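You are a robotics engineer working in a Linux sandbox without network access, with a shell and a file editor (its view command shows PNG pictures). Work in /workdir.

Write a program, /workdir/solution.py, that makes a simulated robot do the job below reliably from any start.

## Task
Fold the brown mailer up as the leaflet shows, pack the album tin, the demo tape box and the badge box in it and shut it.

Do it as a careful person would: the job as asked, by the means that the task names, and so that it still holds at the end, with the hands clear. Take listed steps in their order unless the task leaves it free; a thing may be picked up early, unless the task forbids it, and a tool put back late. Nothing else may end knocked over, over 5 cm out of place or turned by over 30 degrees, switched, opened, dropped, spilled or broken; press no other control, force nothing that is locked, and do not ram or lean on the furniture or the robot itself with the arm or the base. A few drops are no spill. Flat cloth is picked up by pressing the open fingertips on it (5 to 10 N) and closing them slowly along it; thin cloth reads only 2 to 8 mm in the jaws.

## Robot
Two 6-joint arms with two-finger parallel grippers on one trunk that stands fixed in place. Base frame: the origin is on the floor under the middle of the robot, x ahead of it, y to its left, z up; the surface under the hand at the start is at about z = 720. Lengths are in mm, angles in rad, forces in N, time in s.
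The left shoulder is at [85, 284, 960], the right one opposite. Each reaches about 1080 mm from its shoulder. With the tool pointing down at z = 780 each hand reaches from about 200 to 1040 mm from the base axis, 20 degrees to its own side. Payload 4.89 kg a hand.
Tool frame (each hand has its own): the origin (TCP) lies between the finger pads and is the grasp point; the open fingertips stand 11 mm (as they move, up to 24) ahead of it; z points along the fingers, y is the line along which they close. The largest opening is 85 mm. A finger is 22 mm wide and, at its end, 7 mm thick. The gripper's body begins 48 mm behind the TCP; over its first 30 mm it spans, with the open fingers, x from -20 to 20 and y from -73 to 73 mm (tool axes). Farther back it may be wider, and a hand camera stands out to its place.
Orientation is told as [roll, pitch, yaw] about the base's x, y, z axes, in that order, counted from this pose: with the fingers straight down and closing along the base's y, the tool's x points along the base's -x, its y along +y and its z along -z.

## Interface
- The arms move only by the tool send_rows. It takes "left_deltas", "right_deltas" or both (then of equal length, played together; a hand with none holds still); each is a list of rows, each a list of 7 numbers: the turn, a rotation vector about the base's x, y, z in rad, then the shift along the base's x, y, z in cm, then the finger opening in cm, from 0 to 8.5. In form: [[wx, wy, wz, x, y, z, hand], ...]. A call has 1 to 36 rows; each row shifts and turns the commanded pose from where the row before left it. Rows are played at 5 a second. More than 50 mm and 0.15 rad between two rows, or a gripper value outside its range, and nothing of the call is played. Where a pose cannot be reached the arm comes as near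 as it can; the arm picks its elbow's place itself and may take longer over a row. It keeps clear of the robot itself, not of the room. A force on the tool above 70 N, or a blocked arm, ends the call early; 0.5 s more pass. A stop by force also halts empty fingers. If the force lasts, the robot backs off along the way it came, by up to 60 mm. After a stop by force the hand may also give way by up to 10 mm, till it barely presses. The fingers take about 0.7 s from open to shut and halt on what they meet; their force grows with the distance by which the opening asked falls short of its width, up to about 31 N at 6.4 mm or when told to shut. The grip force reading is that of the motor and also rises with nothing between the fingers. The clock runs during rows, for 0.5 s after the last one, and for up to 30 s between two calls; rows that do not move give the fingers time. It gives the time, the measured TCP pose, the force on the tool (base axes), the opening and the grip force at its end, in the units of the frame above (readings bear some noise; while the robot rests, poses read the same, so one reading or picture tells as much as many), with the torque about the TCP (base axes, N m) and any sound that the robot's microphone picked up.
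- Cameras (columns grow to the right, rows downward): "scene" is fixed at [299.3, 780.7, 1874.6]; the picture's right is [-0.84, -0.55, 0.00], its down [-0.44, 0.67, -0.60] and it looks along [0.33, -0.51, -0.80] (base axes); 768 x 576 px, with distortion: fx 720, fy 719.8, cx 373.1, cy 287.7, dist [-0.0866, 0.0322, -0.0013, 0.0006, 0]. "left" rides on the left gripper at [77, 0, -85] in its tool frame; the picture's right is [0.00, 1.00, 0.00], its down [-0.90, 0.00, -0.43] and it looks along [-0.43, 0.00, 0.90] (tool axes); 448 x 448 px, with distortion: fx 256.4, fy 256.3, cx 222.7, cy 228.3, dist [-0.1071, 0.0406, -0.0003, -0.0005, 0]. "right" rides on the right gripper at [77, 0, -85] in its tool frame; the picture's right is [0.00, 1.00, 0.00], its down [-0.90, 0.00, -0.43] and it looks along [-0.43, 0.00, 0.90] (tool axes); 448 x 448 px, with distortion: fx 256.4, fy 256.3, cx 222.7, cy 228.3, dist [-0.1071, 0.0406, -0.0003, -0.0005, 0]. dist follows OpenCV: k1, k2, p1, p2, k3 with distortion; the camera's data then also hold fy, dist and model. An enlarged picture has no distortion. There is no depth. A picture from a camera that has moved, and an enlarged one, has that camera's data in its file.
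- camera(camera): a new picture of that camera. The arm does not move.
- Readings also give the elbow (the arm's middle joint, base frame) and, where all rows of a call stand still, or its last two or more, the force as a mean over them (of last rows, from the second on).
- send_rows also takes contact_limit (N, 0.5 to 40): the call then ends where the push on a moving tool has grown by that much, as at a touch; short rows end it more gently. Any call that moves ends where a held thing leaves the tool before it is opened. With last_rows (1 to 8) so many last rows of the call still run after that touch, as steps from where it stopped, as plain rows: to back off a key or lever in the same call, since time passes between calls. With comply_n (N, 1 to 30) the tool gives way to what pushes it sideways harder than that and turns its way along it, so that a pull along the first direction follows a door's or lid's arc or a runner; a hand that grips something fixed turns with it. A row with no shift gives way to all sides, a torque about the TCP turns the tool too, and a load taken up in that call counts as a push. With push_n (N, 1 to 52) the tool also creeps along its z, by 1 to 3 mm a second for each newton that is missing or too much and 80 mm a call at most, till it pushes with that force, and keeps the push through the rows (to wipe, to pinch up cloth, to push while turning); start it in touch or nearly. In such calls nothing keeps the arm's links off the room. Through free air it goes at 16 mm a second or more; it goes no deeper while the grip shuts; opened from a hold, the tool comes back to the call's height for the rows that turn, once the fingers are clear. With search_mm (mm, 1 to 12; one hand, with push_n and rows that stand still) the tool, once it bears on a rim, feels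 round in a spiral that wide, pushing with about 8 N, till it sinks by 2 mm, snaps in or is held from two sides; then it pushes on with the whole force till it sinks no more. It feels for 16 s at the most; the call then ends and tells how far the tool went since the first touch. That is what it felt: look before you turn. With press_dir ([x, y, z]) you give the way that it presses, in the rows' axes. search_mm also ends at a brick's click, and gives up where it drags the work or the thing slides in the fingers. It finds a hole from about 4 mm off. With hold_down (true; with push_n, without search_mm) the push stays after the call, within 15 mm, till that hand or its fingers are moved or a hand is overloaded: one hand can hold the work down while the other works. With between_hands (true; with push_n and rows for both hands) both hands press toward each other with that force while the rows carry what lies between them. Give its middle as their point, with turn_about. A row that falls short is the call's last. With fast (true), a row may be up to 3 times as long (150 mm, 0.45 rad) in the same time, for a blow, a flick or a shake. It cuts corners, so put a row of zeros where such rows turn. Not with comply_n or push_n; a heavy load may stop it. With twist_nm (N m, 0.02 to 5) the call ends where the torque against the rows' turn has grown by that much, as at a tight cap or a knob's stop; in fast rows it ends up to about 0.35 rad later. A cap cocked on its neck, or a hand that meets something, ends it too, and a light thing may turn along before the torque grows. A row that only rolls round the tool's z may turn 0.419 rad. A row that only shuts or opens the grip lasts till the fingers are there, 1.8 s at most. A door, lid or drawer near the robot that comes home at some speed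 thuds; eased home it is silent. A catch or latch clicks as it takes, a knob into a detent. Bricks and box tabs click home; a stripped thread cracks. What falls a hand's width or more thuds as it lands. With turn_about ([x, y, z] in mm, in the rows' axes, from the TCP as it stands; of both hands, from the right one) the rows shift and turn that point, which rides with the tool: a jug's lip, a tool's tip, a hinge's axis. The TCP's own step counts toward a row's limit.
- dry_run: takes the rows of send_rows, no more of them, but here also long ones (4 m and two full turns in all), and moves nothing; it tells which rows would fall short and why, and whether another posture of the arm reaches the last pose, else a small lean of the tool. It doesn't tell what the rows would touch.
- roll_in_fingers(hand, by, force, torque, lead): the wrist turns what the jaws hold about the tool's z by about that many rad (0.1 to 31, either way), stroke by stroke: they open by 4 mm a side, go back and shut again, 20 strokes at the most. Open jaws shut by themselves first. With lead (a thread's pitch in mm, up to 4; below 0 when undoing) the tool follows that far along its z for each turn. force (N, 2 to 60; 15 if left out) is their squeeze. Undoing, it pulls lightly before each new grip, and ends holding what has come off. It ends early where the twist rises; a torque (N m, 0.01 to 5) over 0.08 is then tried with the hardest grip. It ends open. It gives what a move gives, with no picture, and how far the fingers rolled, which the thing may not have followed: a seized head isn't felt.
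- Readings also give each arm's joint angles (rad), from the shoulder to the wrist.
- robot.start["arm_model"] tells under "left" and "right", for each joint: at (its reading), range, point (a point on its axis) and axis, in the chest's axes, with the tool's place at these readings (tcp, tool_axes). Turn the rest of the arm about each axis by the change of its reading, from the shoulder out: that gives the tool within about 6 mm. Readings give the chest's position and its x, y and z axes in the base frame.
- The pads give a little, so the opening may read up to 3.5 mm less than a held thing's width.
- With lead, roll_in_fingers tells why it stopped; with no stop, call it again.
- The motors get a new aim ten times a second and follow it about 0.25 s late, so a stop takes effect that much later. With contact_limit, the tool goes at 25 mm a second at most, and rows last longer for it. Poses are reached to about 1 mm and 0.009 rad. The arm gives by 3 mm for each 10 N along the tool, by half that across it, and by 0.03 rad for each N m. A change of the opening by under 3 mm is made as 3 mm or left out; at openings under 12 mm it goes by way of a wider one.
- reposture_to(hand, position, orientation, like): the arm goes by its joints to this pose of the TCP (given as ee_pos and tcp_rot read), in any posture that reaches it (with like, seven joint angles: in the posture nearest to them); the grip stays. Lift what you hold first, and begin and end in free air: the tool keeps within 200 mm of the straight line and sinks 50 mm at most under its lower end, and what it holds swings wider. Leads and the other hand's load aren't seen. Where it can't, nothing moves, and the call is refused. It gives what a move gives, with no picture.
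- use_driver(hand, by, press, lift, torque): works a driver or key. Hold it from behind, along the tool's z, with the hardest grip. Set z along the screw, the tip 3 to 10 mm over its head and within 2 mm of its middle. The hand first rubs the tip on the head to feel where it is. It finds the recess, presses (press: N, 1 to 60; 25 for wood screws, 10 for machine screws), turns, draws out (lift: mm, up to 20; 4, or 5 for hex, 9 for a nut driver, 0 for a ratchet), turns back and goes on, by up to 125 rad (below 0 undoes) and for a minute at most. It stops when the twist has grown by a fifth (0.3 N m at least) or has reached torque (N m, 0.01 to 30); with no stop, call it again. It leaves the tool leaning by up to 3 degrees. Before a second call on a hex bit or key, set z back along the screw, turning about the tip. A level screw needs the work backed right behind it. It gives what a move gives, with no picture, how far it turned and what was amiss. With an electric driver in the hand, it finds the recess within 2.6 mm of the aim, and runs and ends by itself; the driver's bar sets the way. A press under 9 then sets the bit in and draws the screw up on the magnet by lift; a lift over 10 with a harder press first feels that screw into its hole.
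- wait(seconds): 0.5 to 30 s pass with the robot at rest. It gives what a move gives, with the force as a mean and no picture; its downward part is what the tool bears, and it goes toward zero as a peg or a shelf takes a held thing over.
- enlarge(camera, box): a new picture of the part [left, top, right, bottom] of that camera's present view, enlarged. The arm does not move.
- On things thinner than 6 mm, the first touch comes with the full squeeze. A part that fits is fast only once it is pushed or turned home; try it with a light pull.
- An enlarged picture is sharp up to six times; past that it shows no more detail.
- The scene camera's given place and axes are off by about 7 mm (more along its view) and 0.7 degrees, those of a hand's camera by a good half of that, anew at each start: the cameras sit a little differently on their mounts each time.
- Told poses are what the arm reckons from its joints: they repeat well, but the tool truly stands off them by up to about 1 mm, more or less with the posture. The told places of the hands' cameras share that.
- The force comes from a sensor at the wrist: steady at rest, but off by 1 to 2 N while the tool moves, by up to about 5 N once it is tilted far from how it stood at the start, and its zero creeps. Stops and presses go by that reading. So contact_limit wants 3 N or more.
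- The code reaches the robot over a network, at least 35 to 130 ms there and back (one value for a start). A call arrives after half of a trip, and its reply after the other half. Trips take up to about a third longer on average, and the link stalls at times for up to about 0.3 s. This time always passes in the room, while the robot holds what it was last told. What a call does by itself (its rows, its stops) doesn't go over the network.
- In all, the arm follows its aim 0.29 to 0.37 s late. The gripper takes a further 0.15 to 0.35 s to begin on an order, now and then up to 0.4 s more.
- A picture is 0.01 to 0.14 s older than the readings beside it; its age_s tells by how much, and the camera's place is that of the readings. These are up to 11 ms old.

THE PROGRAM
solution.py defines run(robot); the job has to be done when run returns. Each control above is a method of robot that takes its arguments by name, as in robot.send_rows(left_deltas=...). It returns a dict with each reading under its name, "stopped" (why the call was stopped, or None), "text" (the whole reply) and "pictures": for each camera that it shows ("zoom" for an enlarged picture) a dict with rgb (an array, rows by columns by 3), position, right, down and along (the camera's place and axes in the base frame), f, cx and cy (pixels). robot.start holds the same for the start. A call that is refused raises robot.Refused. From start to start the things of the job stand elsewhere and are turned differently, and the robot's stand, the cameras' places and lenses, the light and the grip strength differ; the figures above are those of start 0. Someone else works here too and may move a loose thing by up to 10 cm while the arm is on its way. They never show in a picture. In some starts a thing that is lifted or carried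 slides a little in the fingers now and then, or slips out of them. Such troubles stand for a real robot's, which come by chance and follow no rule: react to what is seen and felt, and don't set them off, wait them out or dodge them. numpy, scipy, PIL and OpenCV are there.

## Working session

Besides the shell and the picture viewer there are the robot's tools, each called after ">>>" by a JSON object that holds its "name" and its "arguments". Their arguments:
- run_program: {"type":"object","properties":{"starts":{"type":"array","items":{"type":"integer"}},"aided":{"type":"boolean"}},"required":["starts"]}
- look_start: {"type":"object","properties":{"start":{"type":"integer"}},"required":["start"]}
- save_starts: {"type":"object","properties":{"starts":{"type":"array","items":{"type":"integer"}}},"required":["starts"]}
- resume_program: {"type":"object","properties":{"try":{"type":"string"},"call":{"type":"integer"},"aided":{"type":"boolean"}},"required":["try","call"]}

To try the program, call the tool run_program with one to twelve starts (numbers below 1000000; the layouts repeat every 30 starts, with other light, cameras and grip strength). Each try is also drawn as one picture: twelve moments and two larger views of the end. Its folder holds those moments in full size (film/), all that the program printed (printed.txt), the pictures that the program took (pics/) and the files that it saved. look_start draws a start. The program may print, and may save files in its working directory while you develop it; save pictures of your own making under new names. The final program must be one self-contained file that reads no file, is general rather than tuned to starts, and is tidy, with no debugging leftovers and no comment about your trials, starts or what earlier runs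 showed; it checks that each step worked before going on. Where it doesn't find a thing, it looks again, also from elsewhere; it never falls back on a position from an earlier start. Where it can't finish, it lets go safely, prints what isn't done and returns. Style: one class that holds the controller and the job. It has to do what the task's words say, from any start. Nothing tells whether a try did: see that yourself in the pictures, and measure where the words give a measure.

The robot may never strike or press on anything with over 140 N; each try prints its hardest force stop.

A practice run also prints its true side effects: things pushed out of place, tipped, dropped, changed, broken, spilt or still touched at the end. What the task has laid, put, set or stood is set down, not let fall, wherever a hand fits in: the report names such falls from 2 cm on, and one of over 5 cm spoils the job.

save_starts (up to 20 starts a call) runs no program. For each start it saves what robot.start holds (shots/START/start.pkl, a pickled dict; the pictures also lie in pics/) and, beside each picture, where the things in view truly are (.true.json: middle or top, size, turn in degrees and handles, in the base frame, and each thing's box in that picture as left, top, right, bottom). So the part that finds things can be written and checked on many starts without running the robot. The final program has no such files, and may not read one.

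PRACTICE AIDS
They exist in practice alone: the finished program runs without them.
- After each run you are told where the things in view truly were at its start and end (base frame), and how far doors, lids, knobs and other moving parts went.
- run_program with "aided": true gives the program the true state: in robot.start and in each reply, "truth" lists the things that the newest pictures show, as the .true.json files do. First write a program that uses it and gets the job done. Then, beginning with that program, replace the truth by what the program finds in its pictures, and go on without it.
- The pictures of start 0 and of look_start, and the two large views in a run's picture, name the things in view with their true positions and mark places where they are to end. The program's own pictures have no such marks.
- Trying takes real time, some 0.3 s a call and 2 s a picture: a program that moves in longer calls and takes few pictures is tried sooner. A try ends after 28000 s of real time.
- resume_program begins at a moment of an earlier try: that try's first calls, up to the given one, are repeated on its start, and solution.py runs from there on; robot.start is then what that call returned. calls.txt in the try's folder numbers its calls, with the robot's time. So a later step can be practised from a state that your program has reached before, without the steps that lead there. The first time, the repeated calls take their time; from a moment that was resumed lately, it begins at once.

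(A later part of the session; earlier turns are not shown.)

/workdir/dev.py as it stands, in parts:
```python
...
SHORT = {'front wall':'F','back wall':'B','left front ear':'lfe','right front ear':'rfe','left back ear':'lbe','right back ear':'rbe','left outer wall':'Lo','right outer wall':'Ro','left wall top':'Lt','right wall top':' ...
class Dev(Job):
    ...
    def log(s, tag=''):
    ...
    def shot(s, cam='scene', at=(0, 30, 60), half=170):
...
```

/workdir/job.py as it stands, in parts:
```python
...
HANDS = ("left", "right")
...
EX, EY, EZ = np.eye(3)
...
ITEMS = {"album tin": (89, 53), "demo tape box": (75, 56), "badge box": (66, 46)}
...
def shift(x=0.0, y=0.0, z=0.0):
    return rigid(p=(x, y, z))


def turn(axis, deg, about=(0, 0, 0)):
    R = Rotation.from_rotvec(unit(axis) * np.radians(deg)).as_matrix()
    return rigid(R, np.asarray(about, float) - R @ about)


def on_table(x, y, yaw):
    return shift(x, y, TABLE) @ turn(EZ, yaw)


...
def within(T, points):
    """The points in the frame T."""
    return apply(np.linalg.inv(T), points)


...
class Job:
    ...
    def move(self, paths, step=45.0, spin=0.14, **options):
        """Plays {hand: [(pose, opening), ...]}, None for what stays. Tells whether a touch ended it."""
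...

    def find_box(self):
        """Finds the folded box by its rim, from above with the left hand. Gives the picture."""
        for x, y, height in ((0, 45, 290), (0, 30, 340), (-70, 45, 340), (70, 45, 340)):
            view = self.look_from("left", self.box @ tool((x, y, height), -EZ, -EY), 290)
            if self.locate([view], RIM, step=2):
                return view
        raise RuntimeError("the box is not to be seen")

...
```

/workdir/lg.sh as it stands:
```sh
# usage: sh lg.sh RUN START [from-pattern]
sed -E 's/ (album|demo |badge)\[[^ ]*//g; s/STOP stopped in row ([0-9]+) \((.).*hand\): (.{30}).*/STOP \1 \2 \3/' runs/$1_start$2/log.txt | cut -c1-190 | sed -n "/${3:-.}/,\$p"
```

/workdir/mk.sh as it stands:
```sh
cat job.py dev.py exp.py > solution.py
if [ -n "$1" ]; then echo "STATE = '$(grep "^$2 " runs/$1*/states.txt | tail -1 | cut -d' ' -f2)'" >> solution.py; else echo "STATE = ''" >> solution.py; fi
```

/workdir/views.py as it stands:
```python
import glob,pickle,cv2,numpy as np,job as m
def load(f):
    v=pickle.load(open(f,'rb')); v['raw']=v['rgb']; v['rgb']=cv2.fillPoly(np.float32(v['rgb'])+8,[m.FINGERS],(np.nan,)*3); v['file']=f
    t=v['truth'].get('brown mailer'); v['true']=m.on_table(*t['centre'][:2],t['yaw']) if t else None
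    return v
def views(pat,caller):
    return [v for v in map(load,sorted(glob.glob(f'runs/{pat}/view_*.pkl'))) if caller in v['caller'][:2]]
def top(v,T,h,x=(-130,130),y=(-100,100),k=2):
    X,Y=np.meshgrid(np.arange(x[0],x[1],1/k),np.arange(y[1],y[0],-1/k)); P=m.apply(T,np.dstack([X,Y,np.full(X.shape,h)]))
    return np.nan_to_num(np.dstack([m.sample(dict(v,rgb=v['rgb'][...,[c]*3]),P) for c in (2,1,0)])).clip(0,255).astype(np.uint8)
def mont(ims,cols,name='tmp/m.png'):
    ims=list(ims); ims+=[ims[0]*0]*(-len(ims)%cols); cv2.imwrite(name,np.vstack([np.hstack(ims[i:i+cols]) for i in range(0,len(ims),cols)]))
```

```bash
cd /workdir && ls runs | tail -30; sh lg.sh 043 4 edge
```

```text
027_start0
028_start0
029_start0
030_start0
031_start0
032_start0
033_start0
034_start0
035_start0
036_start0
037_start2
037_start4
037_start5
038_start4
039_start4
040_start5
041_start1
041_start2
041_start4
041_start5
042_start1
042_start2
042_start4
042_start5
043_start10
043_start4
043_start6
043_start7
043_start8
043_start9
#20 edge 548 t56 M[-0,-1,1],-5,0
   see #23 [766. 161.] [324]/[422] err[-0.5,-1.4] 0.0
   see #27 [766. 161.] [92, 88]/[143, 135] err[-0.5,-0.6] -0.1
#29 caged t78 LF[-2,0,3] RF[0,0,3] M[-0,-1,1],-5,0
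#31 slid t90 LF[-4,-3,8] Lerr2 M[2,1,2],-36,0
   see #35 [638. 257.] [262]/[392] err[0.9,-1.5] -0.4
   see #39 [639. 258.] [89, 29]/[138, 131] err[0.9,-3.0] -0.4
   see #42 [638. 257.] [250]/[387] err[0.9,-1.3] -0.4
   see #46 [637. 256.] [67, 80]/[142, 132] err[1.7,-0.6] 0.4
#48 caged t131 LF[-0,-1,2] RF[-0,-1,3] M[2,-1,2],-36,0
   STOP 6 l the force on the tool changed 
#49 slid t133 M[0,-0,2],-38,0
   see #53 [638. 257.] [281]/[391] err[0.1,-1.1] -0.1
   see #57 [638. 258.] [84, 31]/[139, 132] err[0.5,-2.2] 0.1
   see #60 [637. 257.] [272]/[391] err[0.4,-1.1] -0.1
   see #64 [637. 257.] [68, 76]/[143, 132] err[1.1,-0.7] 0.7
#66 caged t172 LF[-0,-1,3] RF[1,-0,3] M[1,-1,2],-38,0
   STOP 8 l the force on the tool changed 
#67 slid t175 LF[1,1,2] M[1,-1,1],-47,0
   see #71 [637. 257.] [279]/[408] err[0.9,-0.9] -0.4
   see #75 [636. 258.] [69, 77]/[140, 133] err[1.8,-0.5] 0.4
#77 caged t197 LF[-0,-0,4] RF[0,-1,3] M[2,-1,1],-47,0
   STOP 8 l the force on the tool changed 
#78 slid t200 RF[-1,-2,4] M[2,-1,1],-54,0
   see #82 [637. 257.] [284]/[417] err[0.5,-0.9] -0.6
   see #86 [636. 257.] [65, 79]/[137, 132] err[1.4,-0.1] 0.3
#88 caged t222 RF[0,-1,3] M[1,-0,1],-54,0
   STOP 6 l the force on the tool changed 
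#89 slid t224 M[1,-0,2],-56,0
   see #93 [637. 258.] [282]/[429] err[1.1,-1.3] -0.6
   see #97 [637. 258.] [72, 87]/[142, 133] err[1.5,-0.5] 0.2
#99 caged t246 LF[0,-1,3] M[2,-0,2],-56,0
   STOP 7 l the force on the tool changed 
#100 slid t248 M[1,0,1],-60,0
```

```bash
cd /workdir && sh lg.sh 043 6 | head -150; ls shots/4 shots/4/pics
```

```text
   see #3 [714. 248.] [360]/[419] err[2.4,-1.7] 0.3
   see #15 [713. 244.] [235, 315, 232, 244, 237]/[346, 438, 344, 317, 327] [ 0.2 -0.   0.1 -4.6 -1.6 -4.4  0.6  0.2 -0.1  2.  -3.4  2.6] err[-0.7,0.6] 0.2
   STOP 11 r the force on the tool changed 
#20 edge 599 t58 M[-1,1,1],-69,0
   see #23 [713. 244.] [311]/[440] err[-1.2,0.6] 0.2
   see #27 [712. 244.] [112, 123]/[164, 139] err[-0.7,1.1] 0.3
#29 caged t78 LF[0,0,2] RF[0,-2,4] Rerr2 M[-1,1,1],-69,0
#30 slid t84 LF[1,-2,3] M[0,9,2],-87,0
   see #34 [675. 254.] [297]/[448] err[-1.5,-0.6] -0.4
   see #38 [674. 254.] [112, 116]/[159, 136] err[-1.0,-0.3] -0.2
#40 caged t107 LF[0,-1,3] Lerr2 RF[1,-2,5] Rerr2 M[-1,-0,2],-87,0
#41 slid t110 LF[1,-2,3] Lerr2 M[0,8,2],-87,0
   see #45 [674. 254.] [306]/[449] err[-1.0,-0.8] 0.1
#49 pressed t132 LF[-2,-5,22] M[-1,-1,1],-87,0
   see #50 [673. 254.] [143]/[165] err[-0.6,0.2] 0.2
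#54 front t144 LF[-3,4,20] Lerr2 RF[6,-16,30] Rerr17 M[-2,2,1],-87,0 F=162 rfe=-79 lfe=-79
#55 rest t146 LF[-1,3,19] Lerr2 M[-2,2,1],-87,0 rfe=-39 F=87 lfe=-39
#58 pinch right 2.9 17.1 t153 LF[-2,2,20] Lerr2 RF[-1,2,2] Rerr2 M[-2,1,1],-87,0 F=83
#61 rolled t162 RF[0,-0,3] M[11,-0,55],-87,22 Ro=10 Rt=5 Ri=4 rbe=1
#63 pinch left 2.9 16.6 t165 M[11,-0,56],-87,22 F=84
#64 back t170 LF[-2,0,7] Lerr3 RF[3,-3,2] M[-1,-2,2],-87,0 lid=-36 rw=1 lbe=-1 Ro=-0 B=136 rbe=-1
#68 pinch left 2.9 17.6 t176 LF[-0,1,-3] RF[0,-1,2] M[-2,-1,3],-87,2 F=86 lid=-9 B=90 Rt=1
   STOP 4 l the force on the tool changed 
#71 level t180 LF[-1,1,-2] M[-2,-2,1],-87,0 F=84 B=91
#73 ear t189 LF[-3,1,-1] RF[3,-2,1] M[-2,-4,2],-87,0 rbe=171 B=89 lid=-6 rw=0 Ri=1
#74 ear rest t191 LF[-1,1,-3] RF[0,-1,3] M[-2,-4,2],-87,0 lid=-8 rbe=89
#75 ear t195 LF[-1,0,-2] RF[1,1,3] M[-3,-6,2],-88,0 rfe=160 F=80
#76 ear rest t197 LF[-1,0,-2] RF[-1,-0,2] Rerr2 M[-2,-6,2],-87,0 rfe=82
#77 front rest t201 LF[-1,1,-2] M[-2,-2,2],-87,0 lid=-9 F=87 B=91
#80 under t208 LF[2,1,3] Lerr2 RF[1,-0,3] M[-7,-4,36],-87,13 lid=-8 B=90
#82 opened t212 RF[1,-0,4] M[-3,-4,2],-88,0 Ri=5 Rt=5 Ro=63 rfe=85
   STOP 28 r the held thing left the tool; 
#84 bend 150 t220 LF[0,1,-2] M[-1,-4,1],-87,0 Ri=57 Ro=90 Rt=92 rfe=90 F=85
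#85 bend 160 t222 LF[-1,1,-2] M[-1,-4,2],-87,0 Ri=66 Rt=93
#86 bend 170 t224 Rw24.1 M[-0,-4,2],-87,0 Ri=76 Rt=89
#87 bend 180 t226 M[-1,-4,2],-87,0 Ri=109 Rt=69
#88 pinch right 10.8 18.0 t228 Rw10.8 M[-1,-4,2],-87,0
#92 palm t233 LF[1,1,-5] RF[2,-5,25] Rerr14 Rw9.4 M[-1,-3,2],-87,0 Ri=101 Rt=79
   | heard: click, click
   STOP 5 r the force on the tool changed 
#94 palm open t236 LF[0,1,-3] M[-1,-2,1],-87,0 Ri=94 Rt=86 F=88
#95 seated t237 LF[-0,1,-2] M[-1,-3,2],-87,0
#96 pinch right 9.7 21.3 t239 Rw9.7 M[-0,-3,2],-87,0
#100 ear t250 LF[-1,-1,-2] Rw9.7 M[1,-2,2],-88,0 lbe=169 Lt=1
#101 ear rest t252 Rw9.7 M[1,-2,2],-87,0 Li=1 lbe=87
#102 ear t257 Rw9.7 M[1,-3,2],-87,0 lfe=168
#103 ear rest t259 Rw9.7 M[1,-3,2],-87,0 lfe=87
#106 under t266 Rw9.4 M[5,-1,27],-87,15 Ri=94
#108 opened t270 Rw9.4 M[-0,-2,2],-87,0 Li=5 Lt=5 Lo=64
#109 bend 150 t276 LF[-2,-0,3] RF[3,-0,-0] Rw9.4 M[1,-1,2],-87,0 Li=49 Lo=90 Lt=100 lbe=90 lfe=90
#110 bend 160 t278 LF[-2,0,2] Rw9.4 M[1,-1,2],-87,0 Li=60
#111 bend 170 t280 LF[2,1,0] Lw26.3 RF[-2,-1,-0] Rw9.4 M[-1,-2,3],-87,0 Li=66 Lo=89 Lt=97
#112 bend 180 t282 Lw11.5 Rw9.4 M[-0,-2,2],-87,0 Li=108 Lt=69
#113 pinch left 10.8 17.8 t283 Lw10.8 Rw9.4 M[1,-2,2],-87,0
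   | heard: click, click
#117 palm t289 LF[-1,-5,27] Lerr11 Lw9.4 Rw9.7 M[-0,-2,2],-87,0 Li=98 Lt=82
   STOP 5 l the force on the tool changed 
#119 palm open t293 Rw9.4 M[-0,-2,2],-87,0 Li=91 Lt=89
#120 seated t294 Rw9.4 M[-0,-2,2],-87,0
   item #129 album tin (array([ 711., -146.]), 'err[-1.2,0.9] -0.2')
#132 pinch right 52.9 21.7 t318 Rw52.9 M[-0,-2,1],-90,0
#133 lifted t320 Rw52.9 M[-0,-2,1],-90,0
   see #136 [682. 214.] [306]/[324] err[-1.1,-0.4] -0.4
   STOP 9 r the force on the tool changed 
#140 set t339 Rw52.9 M[-1,-0,1],-90,0 F=89 Rt=85
   see #145 [682. 214.] [302]/[324] err[-1.4,-0.4] -0.4
#145 inside [0. 5. 0.] t349 M[-1,-0,1],-90,0 lid=-11
#145 packed t349 M[-1,-0,1],-90,0
   item #148 demo tape box (array([ 808., -166.]), 'err[-2.4,0.7] 0.1')
#151 pinch right 55.1 21.2 t362 Rw55.1 M[-1,-0,1],-90,0
#152 lifted t363 Rw55.1 M[-1,-0,1],-90,0
   see #155 [682. 214.] [304]/[324] err[-1.3,-0.4] -0.3
   STOP 11 r the force on the tool changed 
#159 set t380 Rw55.1 M[-1,-0,1],-90,0
   see #164 [682. 214.] [297]/[324] err[-1.3,-0.0] -0.4
#164 inside [1. 3. 0.] t391 M[-1,-0,1],-90,0
#164 packed t391 M[-1,-0,1],-90,0
   item #167 badge box (array([920.,   9.]), 'err[2.1,-0.7] -0.5')
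#170 pinch right 45.7 21.7 t403 Rw45.7 M[-1,-0,1],-90,0
#171 lifted t405 Rw45.7 M[-1,-0,1],-90,0
   STOP 7 r the force on the tool changed 
#175 set t414 Rw45.7 M[-1,-0,1],-90,0
   item #180 badge box (array([672.,  14.]), 'err[1.4,-0.2] 0.0')
#183 pinch right 45.7 21.6 t427 Rw45.7 M[-1,-0,1],-90,0
#184 lifted t429 Rw45.7 M[-1,-0,1],-90,0
   see #187 [682. 214.] [295]/[324] err[-1.3,-0.1] -0.4
   STOP 12 r the force on the tool changed 
#191 set t445 Rw45.7 M[-1,-0,1],-90,0
   see #196 [682. 214.] [301]/[324] err[-1.3,-0.4] -0.4
#196 inside [1. 4. 0.] t456 M[-1,-0,1],-90,0
#196 packed t456 M[-1,-0,1],-90,0
#200 pinch right 9.7 22.1 t469 Rw9.7 M[-0,-0,2],-90,0
#203 pinch left 3.2 16.9 t476 Rw9.7 M[-0,1,2],-90,0 tk=6 Ri=95 lid=-12
#204 flap rest t481 Rw9.7 M[-0,-0,2],-90,0 tk=55 lid=-16
   see #211 [682. 213.] [301]/[324] err[-1.4,-0.3] -0.5
#215 pinch left 2.9 16.8 t508 LF[1,-0,-2] M[-1,-0,1],-90,0
#217 wing t516 LF[-1,3,-1] RF[4,-5,4] Rerr2 M[-1,5,3],-89,1 rw=172 tk=53 lid=-12
#218 wing rest t518 M[-1,5,1],-89,0 lid=-13 rw=91
   see #224 [687. 212.] [283]/[324] err[-1.5,-0.3] 0.3
#228 pinch right 2.9 16.9 t544 M[-1,2,2],-89,0
#230 wing t552 LF[-3,-5,1] Lerr2 RF[3,3,3] M[-0,9,2],-90,0 lw=172 tk=50 lid=-10
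#231 wing rest t554 RF[2,0,5] M[-1,10,1],-89,0 tk=49 lw=91
   see #237 [696. 213.] [268]/[324] err[-1.3,0.8] 0.2
#239 forward (128,56) t580 M[-1,1,1],-89,0 tk=55 lid=36
#243 bent (141,114) t593 Lerr2 RF[1,3,2] M[-1,2,1],-90,0 tk=110 B=91 lid=53
#244 bent (157,108) t594 RF[1,2,2] M[-1,2,1],-90,0 tk=105 lid=66
#247 left t600 RF[1,0,2] M[-1,2,1],-90,0 lid=68
#248 lowered t602 LF[1,1,-2] RF[-0,1,3] M[-1,1,1],-90,0 lid=86 tk=94
#249 pressed [664.5, 147.8, 816.9] t604 LF[1,1,-2] RF[-0,0,4] M[-1,1,1],-90,0 lid=90 tk=89
#253 shut t612 M[-1,1,1],-90,0
   see #253 [697. 213.] [289]/[324] err[-1.2,-0.3] 0.3
shots/4:
pics
start.pkl

shots/4/pics:
000_left.json
000_left.png
000_left.true.json
000_right.json
000_right.png
000_right.true.json
000_scene.json
000_scene.png
000_scene.true.json
```

```bash
cd /workdir && ls runs/043_start4 runs/043_start4/film; sed -n 44,52p runs/043_start4/calls.txt | cut -c1-600; cat mock.py | head -80; cat runs/043_start4/printed.txt | cut -c1-300
```

```text
runs/043_start4:
calls.txt
film
film.png
log.txt
pics
printed.txt
solution.py
states.txt
view_003.pkl
view_005.pkl
view_007.pkl
view_009.pkl
view_012.pkl
view_014.pkl
view_017.pkl
view_023.pkl
view_025.pkl
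view_027.pkl
view_035.pkl
view_037.pkl
view_039.pkl
view_042.pkl
view_044.pkl
view_046.pkl
view_053.pkl
view_055.pkl
view_057.pkl
view_060.pkl
view_062.pkl
view_064.pkl
view_071.pkl
view_073.pkl
view_075.pkl
view_082.pkl
view_084.pkl
view_086.pkl
view_093.pkl
view_095.pkl
view_097.pkl

runs/043_start4/film:
00_0s.png
01_14s.png
02_40s.png
03_56s.png
04_89s.png
05_105s.png
06_129s.png
07_147s.png
08_179s.png
09_200s.png
10_242s.png
11_257s.png
44 122.7 s camera
45 125.8 s send_rows
46 125.8 s camera
47 129.4 s send_rows
48 130.7 s send_rows
49 132.6 s send_rows
50 133.7 s send_rows
51 136.8 s send_rows
52 140.1 s send_rows
"""offline check of solution.py: IK, joint limits, arm gap, table clearance"""
import sys,pickle,json,glob,numpy as np,importlib.util
import geo
from scipy.spatial.transform import Rotation as Rot
JOB=[]; ANG={}
BOX=dict(F=89,B=88,lid=-11,lfe=90,rfe=90,lbe=90,rbe=90,Lo=90,Ro=90,Lt=83,Rt=83,Li=96,Ri=96)
STAGE={'packing':BOX,'flap rest':dict(tk=55,lid=-14),'lowered':dict(lid=90,tk=90)}
class Mock:
    class Refused(Exception): pass
    def __init__(s,n):
        s.start=pickle.load(open(f'shots/{n}/start.pkl','rb')); t=json.load(open(f'shots/{n}/pics/000_scene.true.json'))
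        s.start['truth']=list({k['name']:k for f in glob.glob(f'shots/{n}/pics/*.true.json') for k in (lambda t:t if isinstance(t,list) else t['things'])(json.load(open(f)))}.values())
        s.r={k:v for k,v in s.start.items() if k!='truth'}; s.t=0; s.n=0
        s.T={h:geo.H(Rot.from_euler('xyz',s.r[h+'_tcp_rot']).as_matrix()@geo.R0,s.r[h+'_ee_pos']) for h in('left','right')}
        s.q={h:np.array(s.r[h+'_joint angles'])[[0,1,3,4,5,6]] for h in s.T}; s.w={h:85 for h in s.T}; s.stat={}; s.hit={}
    def send_rows(s,left_deltas=None,right_deltas=None,**kw):
        D={h:d for h,d in(('left',left_deltas),('right',right_deltas)) if d}; s.n+=1
        st=s.stat
        def lo(k,v): st[k]=min(st.get(k,1e9),v)
        for i in range(len(next(iter(D.values())))):
            for h,d in D.items():
                r=np.array(d[i]); assert np.linalg.norm(r[:3])<=.15 and np.linalg.norm(r[3:6])<=5 and -1e-9<=r[6]<=8.5+1e-9,r
                T=s.T[h]; T[:3,:3]=Rot.from_rotvec(r[:3]).as_matrix()@T[:3,:3]; T[:3,3]+=r[3:6]*10; s.w[h]=r[6]*10
                q,e=geo.ik(h,T[:3,3],T[:3,:3],s.q[h]); H=h[0].upper()
                lo(H+'err',-e); lo(H+'dq',-np.abs(q-s.q[h]).max()*100); s.q[h]=q
                lo(H+'j7',np.degrees(3.05-abs(q[5]))); lo(H+'sing',np.degrees(np.arcsin(abs(np.sin(q[4]))))); lo(H+'elb',np.degrees(abs(q[2])))
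                C=np.vstack([geo.corners(T@a,b) for a,b in geo.grip(s.w[h]).values()]); C=C[C[:,0]>520]
                if len(C): lo(H+'z',C[:,2].min()-720)
                if ANG and JOB and np.linalg.norm(T[:3,3]-JOB[0].box[:3,3])<420:
                    Tb=np.linalg.inv(JOB[0].box)@T
                    for k,v in geo.clear(Tb[:3,3],Tb[:3,:3],s.w[h],ANG,lim=5).items():
                        if k!='table': d_=s.hit.setdefault(H+':'+k,{}); d_[v[1].strip('+-')]=min(v[0],d_.get(v[1].strip('+-'),9))
                lo(H+'armz',min([p[2]-r_ for a,b,r_ in geo.caps(h,q) for p in np.linspace(a,b,8) if p[0]+r_>505]+[1e9])-720)
            lo('arm',geo.armgap(s.q['left'],s.q['right']))
            if np.linalg.norm(s.T['left'][:3,3]-s.T['right'][:3,3])<350:
                lo('grip',geo.gripgap(*[(s.T[h][:3,3],s.T[h][:3,:3],s.w[h]) for h in s.T]))
            s.t+=.2
        s.t+=.6; return dict(s.reply(),stopped='touch' if kw.get('contact_limit')==5 else None,heard='click')
    def reply(s):
        for h,T in s.T.items():
            s.r[h+'_ee_pos']=list(T[:3,3]); s.r[h+'_tcp_rot']=list(Rot.from_matrix(T[:3,:3]@geo.R0).as_euler('xyz')); s.r[h+'_width']=s.w[h] or 3
        s.r['left_wrist_force']=[0,0,20]; s.r.update(t=s.t,stopped=None,text=''); return dict(s.r)
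    def wait(s,**k): return s.reply()
    def camera(s,**k): return s.reply()
    def enlarge(s,**k): return s.reply()
LIM=dict(err=-2,dq=-45,j7=10,sing=15,elb=15,z=-13,armz=20,arm=20,grip=15)
sp=importlib.util.spec_from_file_location('sol','solution.py'); m=importlib.util.module_from_spec(sp); sp.loader.exec_module(m)
R=Mock(int(sys.argv[1]) if len(sys.argv)>1 else 0)
def log(j,tag=''):
    o=' '.join(f'{k}={v:.0f}' for k,v in R.stat.items() if v<LIM[k.lstrip('LR')])+' '+' '.join(k+'('+','.join(f'{a}{b:.0f}' for a,b in v.items())+')' for k,v in R.hit.items()); R.stat={}; R.hit={}
    if o.strip() or 'a' in sys.argv[2]: print(f'{tag[:12]:12s} t{R.t:.0f}',o)
    JOB[:]=[j]
    if 'c' in sys.argv[2]:
        ANG.update(STAGE.get(tag,{}))
        if tag.split()[0] in('forward','bent'): w=eval(tag.split(' ',1)[1]); ANG.update(lid=w[0]-89,tk=w[1])
        if tag=='wing': ANG['lw' if 'rw' in ANG else 'rw']=90
if m.STATE:
    st=pickle.loads(bytes.fromhex(m.STATE))
    for h in R.T:
        T0=R.T[h].copy()
        for k in np.linspace(0,1,20): P=m.between(T0,st['pose'][h],k); R.q[h],e=geo.ik(h,P[:3,3],P[:3,:3],R.q[h])
        R.T[h]=st['pose'][h].copy()
    R.reply()
m.Dev.log=log; m.Dev.shot=lambda *a,**k:None
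D=m.Dev; EDGE=float(sys.argv[3]) if len(sys.argv)>3 else [k for k in R.start['truth'] if k['name']=='red-dot key'][0]['centre'][0]-136
def locate(j,*a,**k):
    if not hasattr(j,'found'): j.found=1; j.box=j.truebox()@m.turn(m.EZ,float(sys.argv[4]) if len(sys.argv)>4 else 0)
    log(j,'locate'); return True
m.shows=lambda v,mo,p:mo is m.SHUT_LID
D.locate=locate; D.look=lambda j,h:j; D.match=lambda j,v,mo,p,**k:p; D.holds=lambda *a:True
def things(j,v):
    for n in m.ITEMS:
        if n not in getattr(j,'gone',()): j.items.setdefault(n,m.on_table(*j.truth[n]['centre'][:2],j.truth[n]['yaw']))
D.note_things=things; m.spot=lambda j,n,level=None:j.items[n] if level is None else j.box
fe=D.feel_edge
def feel(j): fe(j); j.edge=EDGE
D.feel_edge=feel
cg=D.choose_grasp
def choose(j,n,f):
    g=cg(j,n,f); T=j.items[n]@g[0]
Stopped: the blank does not come to the table's edge. Not done: laying the blank ready, the front and back walls, the side walls, packing, the lid's flap and wings, shutting the lid.
```

```bash
cd /workdir && cat > t8.py <<'E'
import pickle,numpy as np,job as m
from views import *
for l in open('runs/043_start4/states.txt'):
    n,h=l.split()
    s=pickle.loads(bytes.fromhex(h))
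    if int(n) in (29,31,48,49,66,67,77,78,99,100):
        print(n,{k:(v[:3,3].round(1).tolist(), m.within(s['box'],v[:3,3]).round(1).tolist()) for k,v in s['pose'].items()})
print({k:v[:2,3].round() for k,v in s['items'].items()})
ims=[load(f'runs/043_start4/view_{n:03d}.pkl')['raw'][...,::-1] for n in (35,37,39,44,46,93)]
mont(ims,3)
E
python3 t8.py
```

```text
29 {'left': ([935.1, 228.8, 742.7], [163.1, 82.5, 22.7]), 'right': ([596.0, 94.0, 742.7], [-163.2, -80.9, 22.7])}
31 {'left': ([812.9, 222.3, 742.7], [161.0, 80.0, 22.7]), 'right': ([459.3, 287.7, 742.7], [-161.0, -80.0, 22.7])}
48 {'left': ([553.3, 418.1, 742.7], [-163.3, 80.5, 22.7]), 'right': ([722.8, 95.0, 742.7], [164.9, -79.2, 22.7])}
49 {'left': ([563.7, 414.0, 743.9], [-152.4, 83.4, 23.9]), 'right': ([710.2, 97.9, 743.9], [153.0, -84.3, 23.9])}
66 {'left': ([559.2, 422.0, 742.7], [-163.5, 80.1, 22.7]), 'right': ([715.5, 92.2, 742.7], [164.8, -79.3, 22.7])}
67 {'left': ([588.1, 423.4, 744.0], [-141.8, 99.3, 24.0]), 'right': ([685.6, 88.6, 743.9], [143.7, -100.8, 23.9])}
77 {'left': ([584.5, 432.0, 742.7], [-163.2, 80.1, 22.7]), 'right': ([689.6, 82.5, 742.7], [165.1, -79.4, 22.7])}
78 {'left': ([609.0, 428.7, 743.9], [-144.2, 95.9, 23.9]), 'right': ([665.1, 83.9, 743.9], [147.5, -96.4, 23.9])}
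99 {'left': ([612.3, 438.4, 742.7], [-163.7, 80.6, 22.7]), 'right': ([662.6, 76.9, 742.7], [164.5, -78.9, 22.7])}
100 {'left': ([625.9, 430.9, 743.9], [-149.9, 87.7, 23.9]), 'right': ([648.1, 83.1, 743.8], [151.3, -87.6, 23.8])}
{'album tin': array([693., -99.]), 'demo tape box': array([ 594., -100.]), 'badge box': array([ 721., -232.])}
```

View /workdir/tmp/m.png

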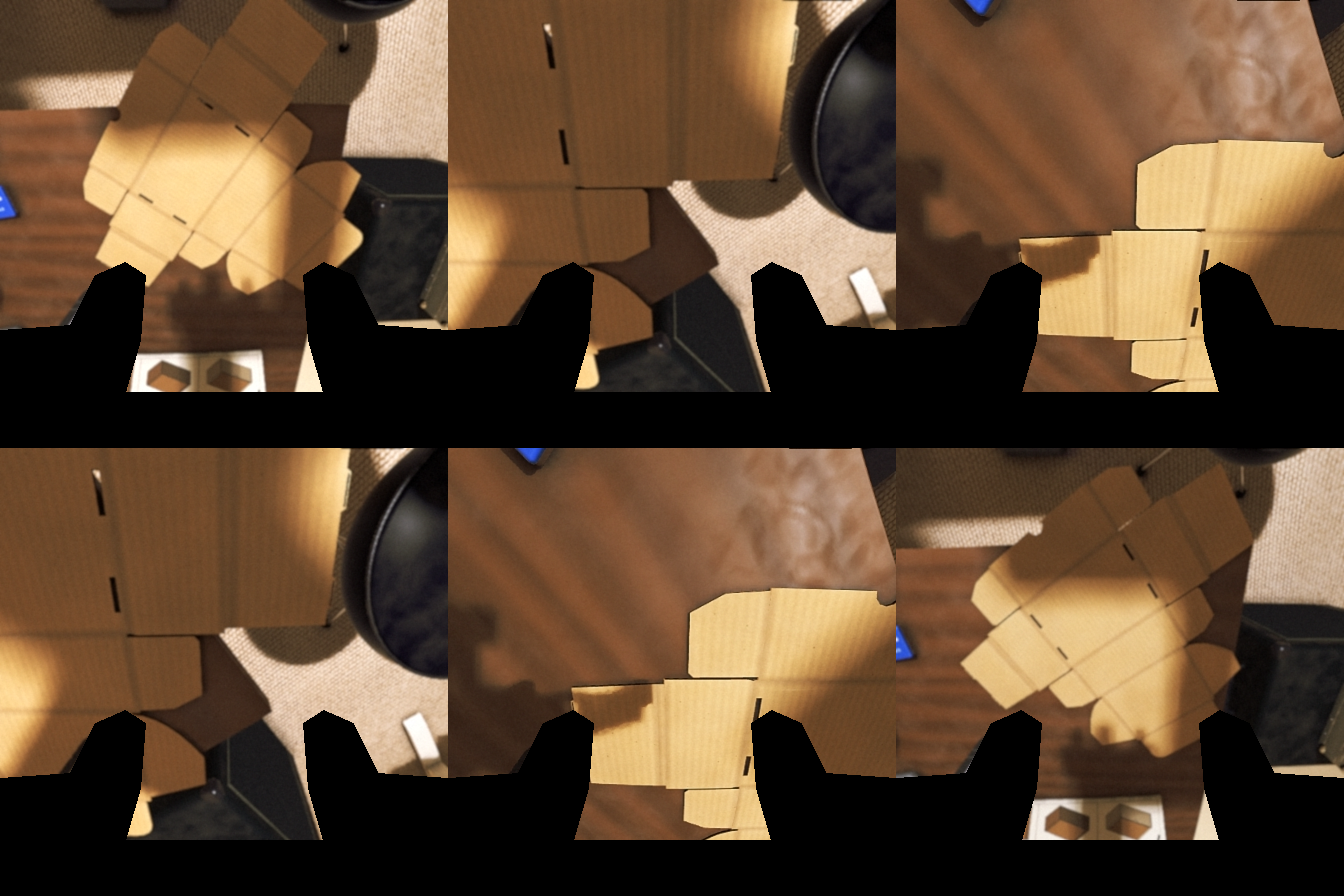

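```bash
cd /workdir && cat exp.py; cat > exp.py <<'E'
def run(robot):
    s = Dev(robot)
    B = s.box; rel = {h: np.linalg.inv(B) @ s.pose[h] for h in HANDS}
    for h in HANDS:
        rel[h][:2, 3] -= 6 * np.sign(rel[h][:2, 3])
    for k in range(0, 28):
        T = B @ turn(EZ, -1.5 * k)
        try:
            s.move({h: [(T @ rel[h], 0)] for h in HANDS})
        except RuntimeError as e:
            print(e, file=s.f); break
        s.box = T
        s.log(f"k{k}")
        print('     ', {SHORT.get(t['name'][13:]): t['now'] for t in s.last['truth'] if 'now' in t and abs(t['now']) > 0.05}, file=s.f, flush=True)
        if max(np.linalg.norm(s.last[h + '_wrist_force']) for h in HANDS) > 35: break
    s.shot(half=300)
E
sh mk.sh 043_start4 48
```

```text
def run(robot):
    Dev(robot).run()
```

>>> {"name": "resume_program", "arguments": {"try": "043_start4", "call": 48, "aided": true}}

```text
start 4: the program ran to its end; ended at 156 s after 30 calls; force stops 0; side effects: band box right front ear is still touched; band box left back ear is still touched; picture: runs/044_start4/film.png
truly, at the start (base frame, mm): brown mailer middle [765.0, 160.0, 721.0], turned -5.0 degrees; album tin middle [691.0, -99.0, 728.0], turned 98.0 degrees; brown mailer inside top [766.0, 164.0, 723.0], turned -5.0 degrees; demo tape box middle [591.0, -99.0, 728.0], turned 79.0 degrees; badge box middle [718.0, -232.0, 728.0], turned -16.0 degrees; brown mailer left lid wing middle [675.0, 364.0, 721.0], turned to 0.0 degrees (shut 90.0, open 0.0); brown mailer left back ear middle [658.0, 267.0, 721.0], turned to 0.0 degrees (shut 90.0, open 0.0); red-dot key middle [678.0, -305.0, 730.0], turned -87.0 degrees; black-dot key middle [673.0, -370.0, 730.0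], turned -92.0 degrees; brown mailer lid middle [784.0, 354.0, 721.0], turned to -0.0 degrees (shut 90.0, open 0.0); brown mailer back wall middle [775.0, 258.0, 721.0], turned to -0.0 degrees (shut 90.0, open 0.0); purple-dot key middle [848.0, -305.0, 730.0], turned -88.0 degrees; brown mailer tuck flap middle [793.0, 446.0, 721.0], turned to -0.0 degrees (shut 90.0, open 0.0); yellow-dot key middle [848.0, -370.0, 730.0], turned -93.0 degrees; sharp key middle [643.0, -450.0, 736.0], turned -87.0 degrees; brown mailer left outer wall middle [636.0, 172.0, 721.0], turned to -0.0 degrees (shut 90.0, open 0.0)
truly, at the end (base frame, mm): brown mailer middle [638.0, 256.0, 722.0], turned -74.0 degrees; brown mailer inside top [642.0, 257.0, 723.0], turned -74.0 degrees; demo tape box middle [591.0, -99.0, 728.0], turned 79.0 degrees; brown mailer right front ear middle [578.0, 116.0, 722.0], turned to -0.0 degrees (shut 90.0, open 0.0); brown mailer left back ear middle [698.0, 396.0, 721.0], turned to -0.0 degrees (shut 90.0, open 0.0); brown mailer left wall top middle [590.0, 419.0, 722.0], turned to 0.0 degrees (shut 90.0, open 0.0); brown mailer right wall top middle [685.0, 93.0, 722.0], turned to 0.0 degrees (shut 90.0, open 0.0); brown mailer left outer wall middle [601.0, 380.0, 722.0], turned to 0.0 degrees (shut 90.0, open 0.0); brown mailer right outer wall middle [674.0, 131.0, 722.0], turned to 0.0 degrees (shut 90.0, open 0.0); brown mailer left inner wall middle [579.0, 456.0, 722.0], turned to -0.0 degrees (shut 90.0, open 0.0); brown mailer right inner wall middle [696.0, 55.0, 722.0], turned to 0.0 degrees (shut 90.0, open 0.0); brown mailer left lid wing middle [794.0, 415.0, 722.0], turned to 0.0 degrees (shut 90.0, open 0.0); brown mailer back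 wall middle [732.0, 283.0, 721.0], turned to -0.0 degrees (shut 90.0, open 0.0); brown mailer front wall middle [544.0, 228.0, 722.0], turned to 0.0 degrees (shut 90.0, open 0.0); brown mailer left front ear middle [512.0, 341.0, 722.0], turned to 0.0 degrees (shut 90.0, open 0.0); brown mailer right back ear middle [763.0, 170.0, 722.0], turned to 0.0 degrees (shut 90.0, open 0.0)
truly, parts that move: brown mailer left lid wing turns from 90 (shut) to 0 (open) degrees: 0 at the start, 0 to 0 on the way, 0 at the end; brown mailer left back ear turns from 90 (shut) to 0 (open) degrees: 0 at the start, 0 to 0 on the way, -0 at the end; brown mailer lid turns from 90 (shut) to 0 (open) degrees: -0 at the start, -0 to -0 on the way, 0 at the end; brown mailer back wall turns from 90 (shut) to 0 (open) degrees: -0 at the start, -0 to -0 on the way, -0 at the end; brown mailer tuck flap turns from 90 (shut) to 0 (open) degrees: -0 at the start, -0 to -0 on the way, 0 at the end; brown mailer left outer wall turns from 90 (shut) to 0 (open) degrees: -0 at the start, -0 to -0 on the way, 0 at the end; brown mailer left wall top turns from 90 (shut) to 0 (open) degrees: 0 at the start, 0 to 0 on the way, 0 at the end; brown mailer left inner wall turns from 90 (shut) to 0 (open) degrees: 0 at the start, 0 to 0 on the way, -0 at the end
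```

```bash
cd /workdir && cp exp_full.py exp.py; cut -c1-200 runs/044_start4/log.txt
```

```text
#49 k0 t132 LF[-1,2,1] RF[2,-3,3] Rerr2 M[2,-1,2],-36,0
      {}
#50 k1 t132 LF[-1,-2,3] M[2,-1,2],-36,0 album[261,-247,8],98,0 demo [182,-309,8],79,0 badge[364,-336,8],-16,0
      {}
#51 k2 t133 LF[-2,-3,4] Lerr2 RF[1,1,3] M[1,-1,2],-36,0 album[267,-241,8],98,0 demo [190,-304,8],79,0 badge[372,-326,8],-16,0
      {}
#52 k3 t134 LF[-1,-2,4] RF[2,0,4] M[0,-0,2],-37,0 album[273,-234,8],98,0 demo [198,-299,8],79,0 badge[381,-316,8],-16,0
      {}
#53 k4 t135 LF[-1,-2,3] M[0,-0,2],-39,0 album[279,-226,8],98,0 demo [206,-294,8],79,0 badge[389,-306,8],-16,0
      {}
#54 k5 t136 LF[-1,-3,3] Lerr2 RF[2,2,2] M[0,-0,2],-40,0 album[285,-219,8],98,0 demo [213,-288,8],79,0 badge[397,-296,8],-16,0
      {}
#55 k6 t137 LF[-2,-3,3] RF[1,1,3] M[1,0,2],-42,0 album[291,-211,8],98,0 demo [221,-282,8],79,0 badge[405,-286,8],-16,0
      {}
#56 k7 t138 LF[-2,-3,4] Lerr2 RF[2,1,3] Rerr2 M[1,0,2],-43,0 album[296,-204,8],98,0 demo [228,-277,8],79,0 badge[412,-275,8],-16,0
      {}
#57 k8 t139 LF[-2,-2,3] Lerr2 RF[2,2,4] M[1,0,1],-45,0 album[302,-196,8],98,0 demo [235,-271,8],79,0 badge[419,-264,8],-16,0
      {}
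#58 k9 t140 LF[-1,-3,4] RF[2,1,4] M[1,0,2],-47,0 album[307,-188,8],98,0 demo [242,-264,8],79,0 badge[426,-253,8],-16,0
      {}
#59 k10 t141 LF[-2,-2,3] RF[2,-0,2] Rerr2 M[1,0,2],-48,0 album[311,-180,8],98,0 demo [249,-258,8],79,0 badge[432,-242,8],-16,0
      {}
#60 k11 t142 LF[-2,-1,3] RF[2,1,3] M[1,1,2],-50,0 album[316,-172,8],98,0 demo [256,-251,8],79,0 badge[438,-230,8],-16,0
      {}
#61 k12 t142 LF[-2,-2,4] Lerr2 RF[2,2,3] M[1,1,2],-51,0 album[320,-163,8],98,0 demo [262,-244,8],79,0 badge[444,-219,8],-16,0
      {}
#62 k13 t143 LF[-1,-3,3] RF[2,1,2] M[1,1,1],-53,0 album[325,-155,8],98,0 demo [268,-238,8],79,0 badge[450,-207,8],-16,0
      {}
#63 k14 t144 LF[-1,-2,4] Lerr2 RF[1,1,3] M[1,1,2],-54,0 album[328,-146,8],98,0 demo [275,-230,8],79,0 badge[455,-195,8],-16,0
      {}
#64 k15 t145 LF[-2,-2,2] RF[2,2,3] M[1,1,2],-56,0 album[332,-138,8],98,0 demo [280,-223,8],79,0 badge[460,-183,8],-16,0
      {}
#65 k16 t146 LF[-1,-2,2] RF[2,1,3] M[1,1,2],-57,0 album[336,-129,8],98,0 demo [286,-216,8],79,0 badge[465,-171,8],-16,0
      {}
#66 k17 t147 LF[-2,-4,4] Lerr2 RF[2,0,4] M[0,-0,2],-59,0 album[339,-120,8],98,0 demo [292,-208,8],79,0 badge[469,-159,8],-16,0
      {}
#67 k18 t148 LF[-1,-3,3] Lerr2 RF[2,2,3] M[1,1,1],-60,0 album[342,-111,8],98,0 demo [297,-200,8],79,0 badge[473,-147,8],-16,0
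      {}
#68 k19 t149 LF[-2,-2,3] RF[1,2,4] M[1,1,2],-62,0 album[345,-102,8],98,0 demo [302,-193,8],79,0 badge[477,-134,8],-16,0
      {}
#69 k20 t150 LF[-2,-1,2] RF[3,2,4] M[1,1,1],-63,0 album[347,-93,8],98,0 demo [307,-185,8],79,0 badge[480,-122,8],-16,0
      {}
#70 k21 t150 LF[-2,-2,2] RF[2,1,3] M[1,1,2],-65,0 album[350,-84,8],98,0 demo [312,-177,8],79,0 badge[483,-109,8],-16,0
      {}
#71 k22 t151 LF[-2,-2,4] RF[2,1,3] M[2,0,1],-66,0 album[352,-75,8],98,0 demo [316,-168,8],79,0 badge[486,-96,8],-16,0
      {}
#72 k23 t152 LF[-2,-2,3] RF[3,1,2] M[2,0,2],-68,0 album[354,-66,8],98,0 demo [321,-160,8],79,0 badge[488,-84,8],-16,0
      {}
#73 k24 t153 LF[-1,-3,2] RF[2,2,4] Rerr2 M[2,1,2],-69,0 album[355,-56,8],98,0 demo [325,-152,8],79,0 badge[490,-71,8],-16,0
      {}
#74 k25 t154 LF[-2,-2,1] RF[3,2,4] Rerr2 M[1,1,1],-70,0 album[356,-47,8],98,0 demo [329,-143,8],79,0 badge[492,-58,8],-16,0
      {}
#75 k26 t155 LF[-2,-2,3] Lerr2 RF[2,1,3] Rerr2 M[2,1,1],-72,0 album[358,-38,8],98,0 demo [332,-134,8],79,0 badge[493,-45,8],-16,0
      {}
#76 k27 t156 LF[-2,-2,3] RF[2,1,3] M[1,1,1],-74,0 album[358,-28,8],98,0 demo [336,-126,8],79,0 badge[494,-32,8],-16,0
      {}
```

```bash
cd /workdir && grep -h STOP runs/043_start4/log.txt runs/042_start4/log.txt | cut -c1-220; grep -A3 caged runs/04[123]_start*/log.txt | grep -c caged;  grep -A1 caged runs/04[123]_start*/log.txt | cut -c1-150
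```

```text
   STOP stopped in row 8 (right hand): the force on the tool changed by as much as was asked; the commanded pose now lies on the row's line, as far along as t
   STOP stopped in row 6 (left hand): the force on the tool changed by as much as was asked; the commanded pose now lies on the row's line, as far along as th
   STOP stopped in row 8 (left hand): the force on the tool changed by as much as was asked; the commanded pose now lies on the row's line, as far along as th
   STOP stopped in row 8 (left hand): the force on the tool changed by as much as was asked; the commanded pose now lies on the row's line, as far along as th
   STOP stopped in row 6 (left hand): the force on the tool changed by as much as was asked; the commanded pose now lies on the row's line, as far along as th
   STOP stopped in row 7 (left hand): the force on the tool changed by as much as was asked; the commanded pose now lies on the row's line, as far along as th
   STOP stopped in row 8 (right hand): the force on the tool changed by as much as was asked; the commanded pose now lies on the row's line, as far along as t
   STOP stopped in row 16 (left hand): the force on the tool passed its limit at 70 N (the readings are from after the stop); the commanded pose is now the me
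23
runs/041_start1/log.txt:#39 caged t85 LF[-2,1,2] M[-1,0,1],-74,0
runs/041_start1/log.txt-#40 slid t91 RF[2,1,2] Rerr2 M[1,7,2],-88,0 album[575,-8,8],76,0 demo [477,197,8],51,0 badge[449,17,8],57,0
--
runs/041_start2/log.txt:#39 caged t88 LF[-2,2,4] Lerr4 RF[2,-1,2] M[2,1,1],-77,0 album[278,-112,8],34,0 demo [186,161,8],175,0 badge[293,108,8],17,0
runs/041_start2/log.txt-#40 slid t94 LF[3,0,6] Lerr3 RF[2,1,2] M[4,3,2],-90,0 album[427,3,8],34,0 demo [278,250,8],175,0 badge[394,221,8],17,0
--
runs/041_start4/log.txt:#39 caged t85 Lerr2 RF[-0,-2,3] M[-1,-1,1],-5,0
runs/041_start4/log.txt-#40 slid t93 Lerr3 M[2,0,2],-36,0 album[257,-250,8],98,0 demo [177,-310,8],79,0 badge[358,-340,8],-16,0
--
runs/041_start4/log.txt:#53 caged t119 Lerr2 RF[1,-2,3] M[1,-1,2],-36,0 album[253,-253,8],98,0 demo [173,-312,8],79,0 badge[354,-344,8],-16,0
runs/041_start4/log.txt-#54 slid t125 LF[-1,-2,2] Lerr2 RF[2,1,3] M[0,2,1],-88,0 album[354,55,8],98,0 demo [354,-45,8],79,0 badge[487,82,8],-16,0
--
runs/041_start5/log.txt:#39 caged t85 LF[-2,1,4] Lerr2 RF[2,-1,2] M[1,0,1],-76,0 album[364,-84,8],-106,0 demo [368,173,8],14,0
runs/041_start5/log.txt-#40 slid t89 LF[3,-2,7] Lerr2 RF[3,1,3] M[1,8,2],-88,0 album[421,25,8],-106,0 demo [363,276,8],14,0 badge[197,245,8],65,0
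--
runs/042_start1/log.txt:#29 caged t80 LF[-1,0,3] RF[1,-2,4] M[-1,0,1],-74,0
runs/042_start1/log.txt-#30 slid t86 RF[2,1,3] M[1,7,2],-88,0 album[575,-8,8],76,0 demo [477,197,8],51,0 badge[449,17,8],57,0
--
runs/042_start2/log.txt:#29 caged t82 LF[-2,2,4] Lerr2 RF[3,-2,4] M[2,1,1],-77,0 album[278,-112,8],34,0 demo [186,161,8],175,0 badge[293,108,8],17,0
runs/042_start2/log.txt-#30 slid t88 LF[4,-1,5] Lerr2 RF[4,1,5] M[4,2,2],-90,0 album[427,3,8],34,0 demo [278,250,8],175,0 badge[394,221,8],17,0
--
runs/042_start4/log.txt:#29 caged t78 LF[1,3,4] RF[-1,-2,2] M[-1,-1,1],-5,0 badge[-14,-395,8],-16,0
runs/042_start4/log.txt-#30 slid t86 LF[-2,3,5] Lerr2 M[-0,0,2],-36,0 album[257,-250,8],98,0 demo [177,-310,8],79,0 badge[358,-340,8],-16,0
--
runs/042_start4/log.txt:#40 caged t110 LF[-2,1,2] RF[2,-2,3] M[1,-0,2],-36,0 album[256,-253,8],98,0 demo [175,-312,8],79,0 badge[357,-344,8],-16,0
runs/042_start4/log.txt-   STOP stopped in row 16 (left hand): the force on the tool passed its limit at 70 N (the readings are from after the stop); 
--
runs/042_start5/log.txt:#29 caged t78 LF[-1,1,2] RF[1,-1,2] M[0,0,1],-76,0 album[364,-85,8],-106,0 demo [369,172,8],14,0
runs/042_start5/log.txt-#30 slid t82 LF[2,-2,3] RF[2,2,3] M[0,8,2],-88,0 album[421,25,8],-106,0 demo [363,276,8],14,0 badge[197,245,8],65,0
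--
runs/043_start10/log.txt:#29 caged t74 LF[-0,-1,5] M[0,0,1],-68,0
runs/043_start10/log.txt-#30 slid t83 LF[1,-2,4] RF[-1,1,3] M[-1,7,2],-87,0 album[459,9,8],-19,0 demo [413,117,8],-100,0 badge[493,210,8],-170,0
--
runs/043_start4/log.txt:#29 caged t78 LF[-2,0,3] RF[0,0,3] M[-0,-1,1],-5,0
runs/043_start4/log.txt-#31 slid t90 LF[-4,-3,8] Lerr2 M[2,1,2],-36,0 album[256,-250,8],98,0 demo [176,-310,8],79,0 badge[358,-340,8],-16,0
--
runs/043_start4/log.txt:#48 caged t131 LF[-0,-1,2] RF[-0,-1,3] M[2,-1,2],-36,0 album[254,-254,8],98,0 demo [174,-314,8],79,0 badge[355,-345,8],-16,0
runs/043_start4/log.txt-   STOP stopped in row 6 (left hand): the force on the tool changed by as much as was asked; the commanded pose now lies on th
--
runs/043_start4/log.txt:#66 caged t172 LF[-0,-1,3] RF[1,-0,3] M[1,-1,2],-38,0 album[265,-244,8],98,0 demo [187,-306,8],79,0 badge[370,-331,8],-16,0
runs/043_start4/log.txt-   STOP stopped in row 8 (left hand): the force on the tool changed by as much as was asked; the commanded pose now lies on th
--
runs/043_start4/log.txt:#77 caged t197 LF[-0,-0,4] RF[0,-1,3] M[2,-1,1],-47,0 album[300,-201,8],98,0 demo [232,-275,8],79,0 badge[416,-272,8],-16,0
runs/043_start4/log.txt-   STOP stopped in row 8 (left hand): the force on the tool changed by as much as was asked; the commanded pose now lies on th
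--
runs/043_start4/log.txt:#88 caged t222 RF[0,-1,3] M[1,-0,1],-54,0 album[321,-164,8],98,0 demo [263,-245,8],79,0 badge[445,-219,8],-16,0
runs/043_start4/log.txt-   STOP stopped in row 6 (left hand): the force on the tool changed by as much as was asked; the commanded pose now lies on th
--
runs/043_start4/log.txt:#99 caged t246 LF[0,-1,3] M[2,-0,2],-56,0 album[326,-153,8],98,0 demo [271,-236,8],79,0 badge[452,-205,8],-16,0
runs/043_start4/log.txt-   STOP stopped in row 7 (left hand): the force on the tool changed by as much as was asked; the commanded pose now lies on th
--
runs/043_start6/log.txt:#29 caged t78 LF[0,0,2] RF[0,-2,4] Rerr2 M[-1,1,1],-69,0 album[365,-140,8],95,0 demo [418,-57,8],41,0
runs/043_start6/log.txt-#30 slid t84 LF[1,-2,3] M[0,9,2],-87,0 album[402,45,8],95,0 demo [422,141,8],41,0 badge[245,253,8],178,0
--
runs/043_start6/log.txt:#40 caged t107 LF[0,-1,3] Lerr2 RF[1,-2,5] Rerr2 M[-1,-0,2],-87,0 album[402,13,8],95,0 demo [428,108,8],41,0 badge[257,230,8],
runs/043_start6/log.txt-#41 slid t110 LF[1,-2,3] Lerr2 M[0,8,2],-87,0 album[402,45,8],95,0 demo [422,141,8],41,0 badge[245,253,8],178,0
--
runs/043_start7/log.txt:#29 caged t78 LF[1,-1,3] Lerr2 M[1,-0,1],-140,0
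runs/043_start7/log.txt-#30 slid t87 LF[4,-2,8] Lerr2 M[5,1,2],-91,0 album[350,18,8],14,0 demo [283,326,8],-23,0 badge[385,226,8],20,0
--
runs/043_start8/log.txt:#29 caged t81 LF[-1,-1,3] M[-0,-0,1],-106,0 album[249,115,8],-119,0 demo [231,224,8],-73,0 badge[365,200,8],-12,0
runs/043_start8/log.txt-#30 slid t86 LF[2,-1,4] Lerr2 M[5,2,2],-91,0 album[285,84,8],-119,0 demo [299,193,8],-73,0 badge[420,132,8],-12,0
--
runs/043_start9/log.txt:#29 caged t75 LF[0,-1,4] Lerr2 RF[0,-1,5] Rerr2 M[-1,0,1],-70,0 demo [382,-22,8],-11,0
runs/043_start9/log.txt-#30 slid t83 LF[2,-3,8] Lerr3 RF[-2,2,5] Rerr2 M[0,8,2],-87,0 album[331,47,8],-163,0 demo [384,205,8],-11,0 badge[454,-16,8],-
--
runs/043_start9/log.txt:#40 caged t105 LF[-1,1,3] RF[0,-1,5] Rerr2 M[0,-0,2],-87,0 album[333,22,8],-163,0 demo [394,177,8],-11,0 badge[452,-47,8],-103
runs/043_start9/log.txt-#41 slid t108 LF[1,-1,3] Lerr2 RF[-2,3,5] Rerr2 M[0,8,2],-88,0 album[331,47,8],-163,0 demo [384,205,8],-11,0 badge[454,-16,8],
```

```bash
cd /workdir && cat > t9.py <<'E'
import pickle,glob,json,numpy as np,cv2,job as m
from views import *
rows=[]
for f in sorted(glob.glob('runs/04[123]_start*/view_*.pkl')):
    v=load(f)
    if v['caller'][0] not in('pick',) and v['caller'][1] not in ('survey','find_box'): continue
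    for n,(a,b) in m.ITEMS.items():
        t=v['truth'].get(n)
        if not t: continue
        T=m.on_table(*t['centre'][:2],t['yaw'])@m.shift(z=t['centre'][2]-720)
        inside=np.abs(m.within(v['box'],t['centre'])[:2]).max()<30 and t['centre'][2]<770
        if t['centre'][2]>770: continue
        if inside and any(o!=n and o in v['truth'] and np.abs(m.within(T,v['truth'][o]['centre'])[:2]).max()<30 and 770>v['truth'][o]['centre'][2]>t['centre'][2] for o in m.ITEMS): continue
        if (v['caller'][1]=='find_box')!=inside: continue
        if inside and 'pack' not in v['caller']: continue
        im=top(v,T,8,(-60,60),(-45,45),1)
        if (im[25:-25,25:-25].sum(2)==0).mean()>0.05: continue
        rows.append((n,inside,f,im))
print(len(rows))
pickle.dump(rows,open('tmp/rows.pkl','wb'))
ims=[]
for n,i,f,im in sorted(rows,key=lambda r:(r[0],r[1])):
    im=im.copy(); cv2.putText(im,f.split('/')[1].replace('_start','s')[1:],(2,10),0,.35,(255,255,255)); ims.append(im)
mont(ims,14)
E
python3 t9.py
```

```text
126
```

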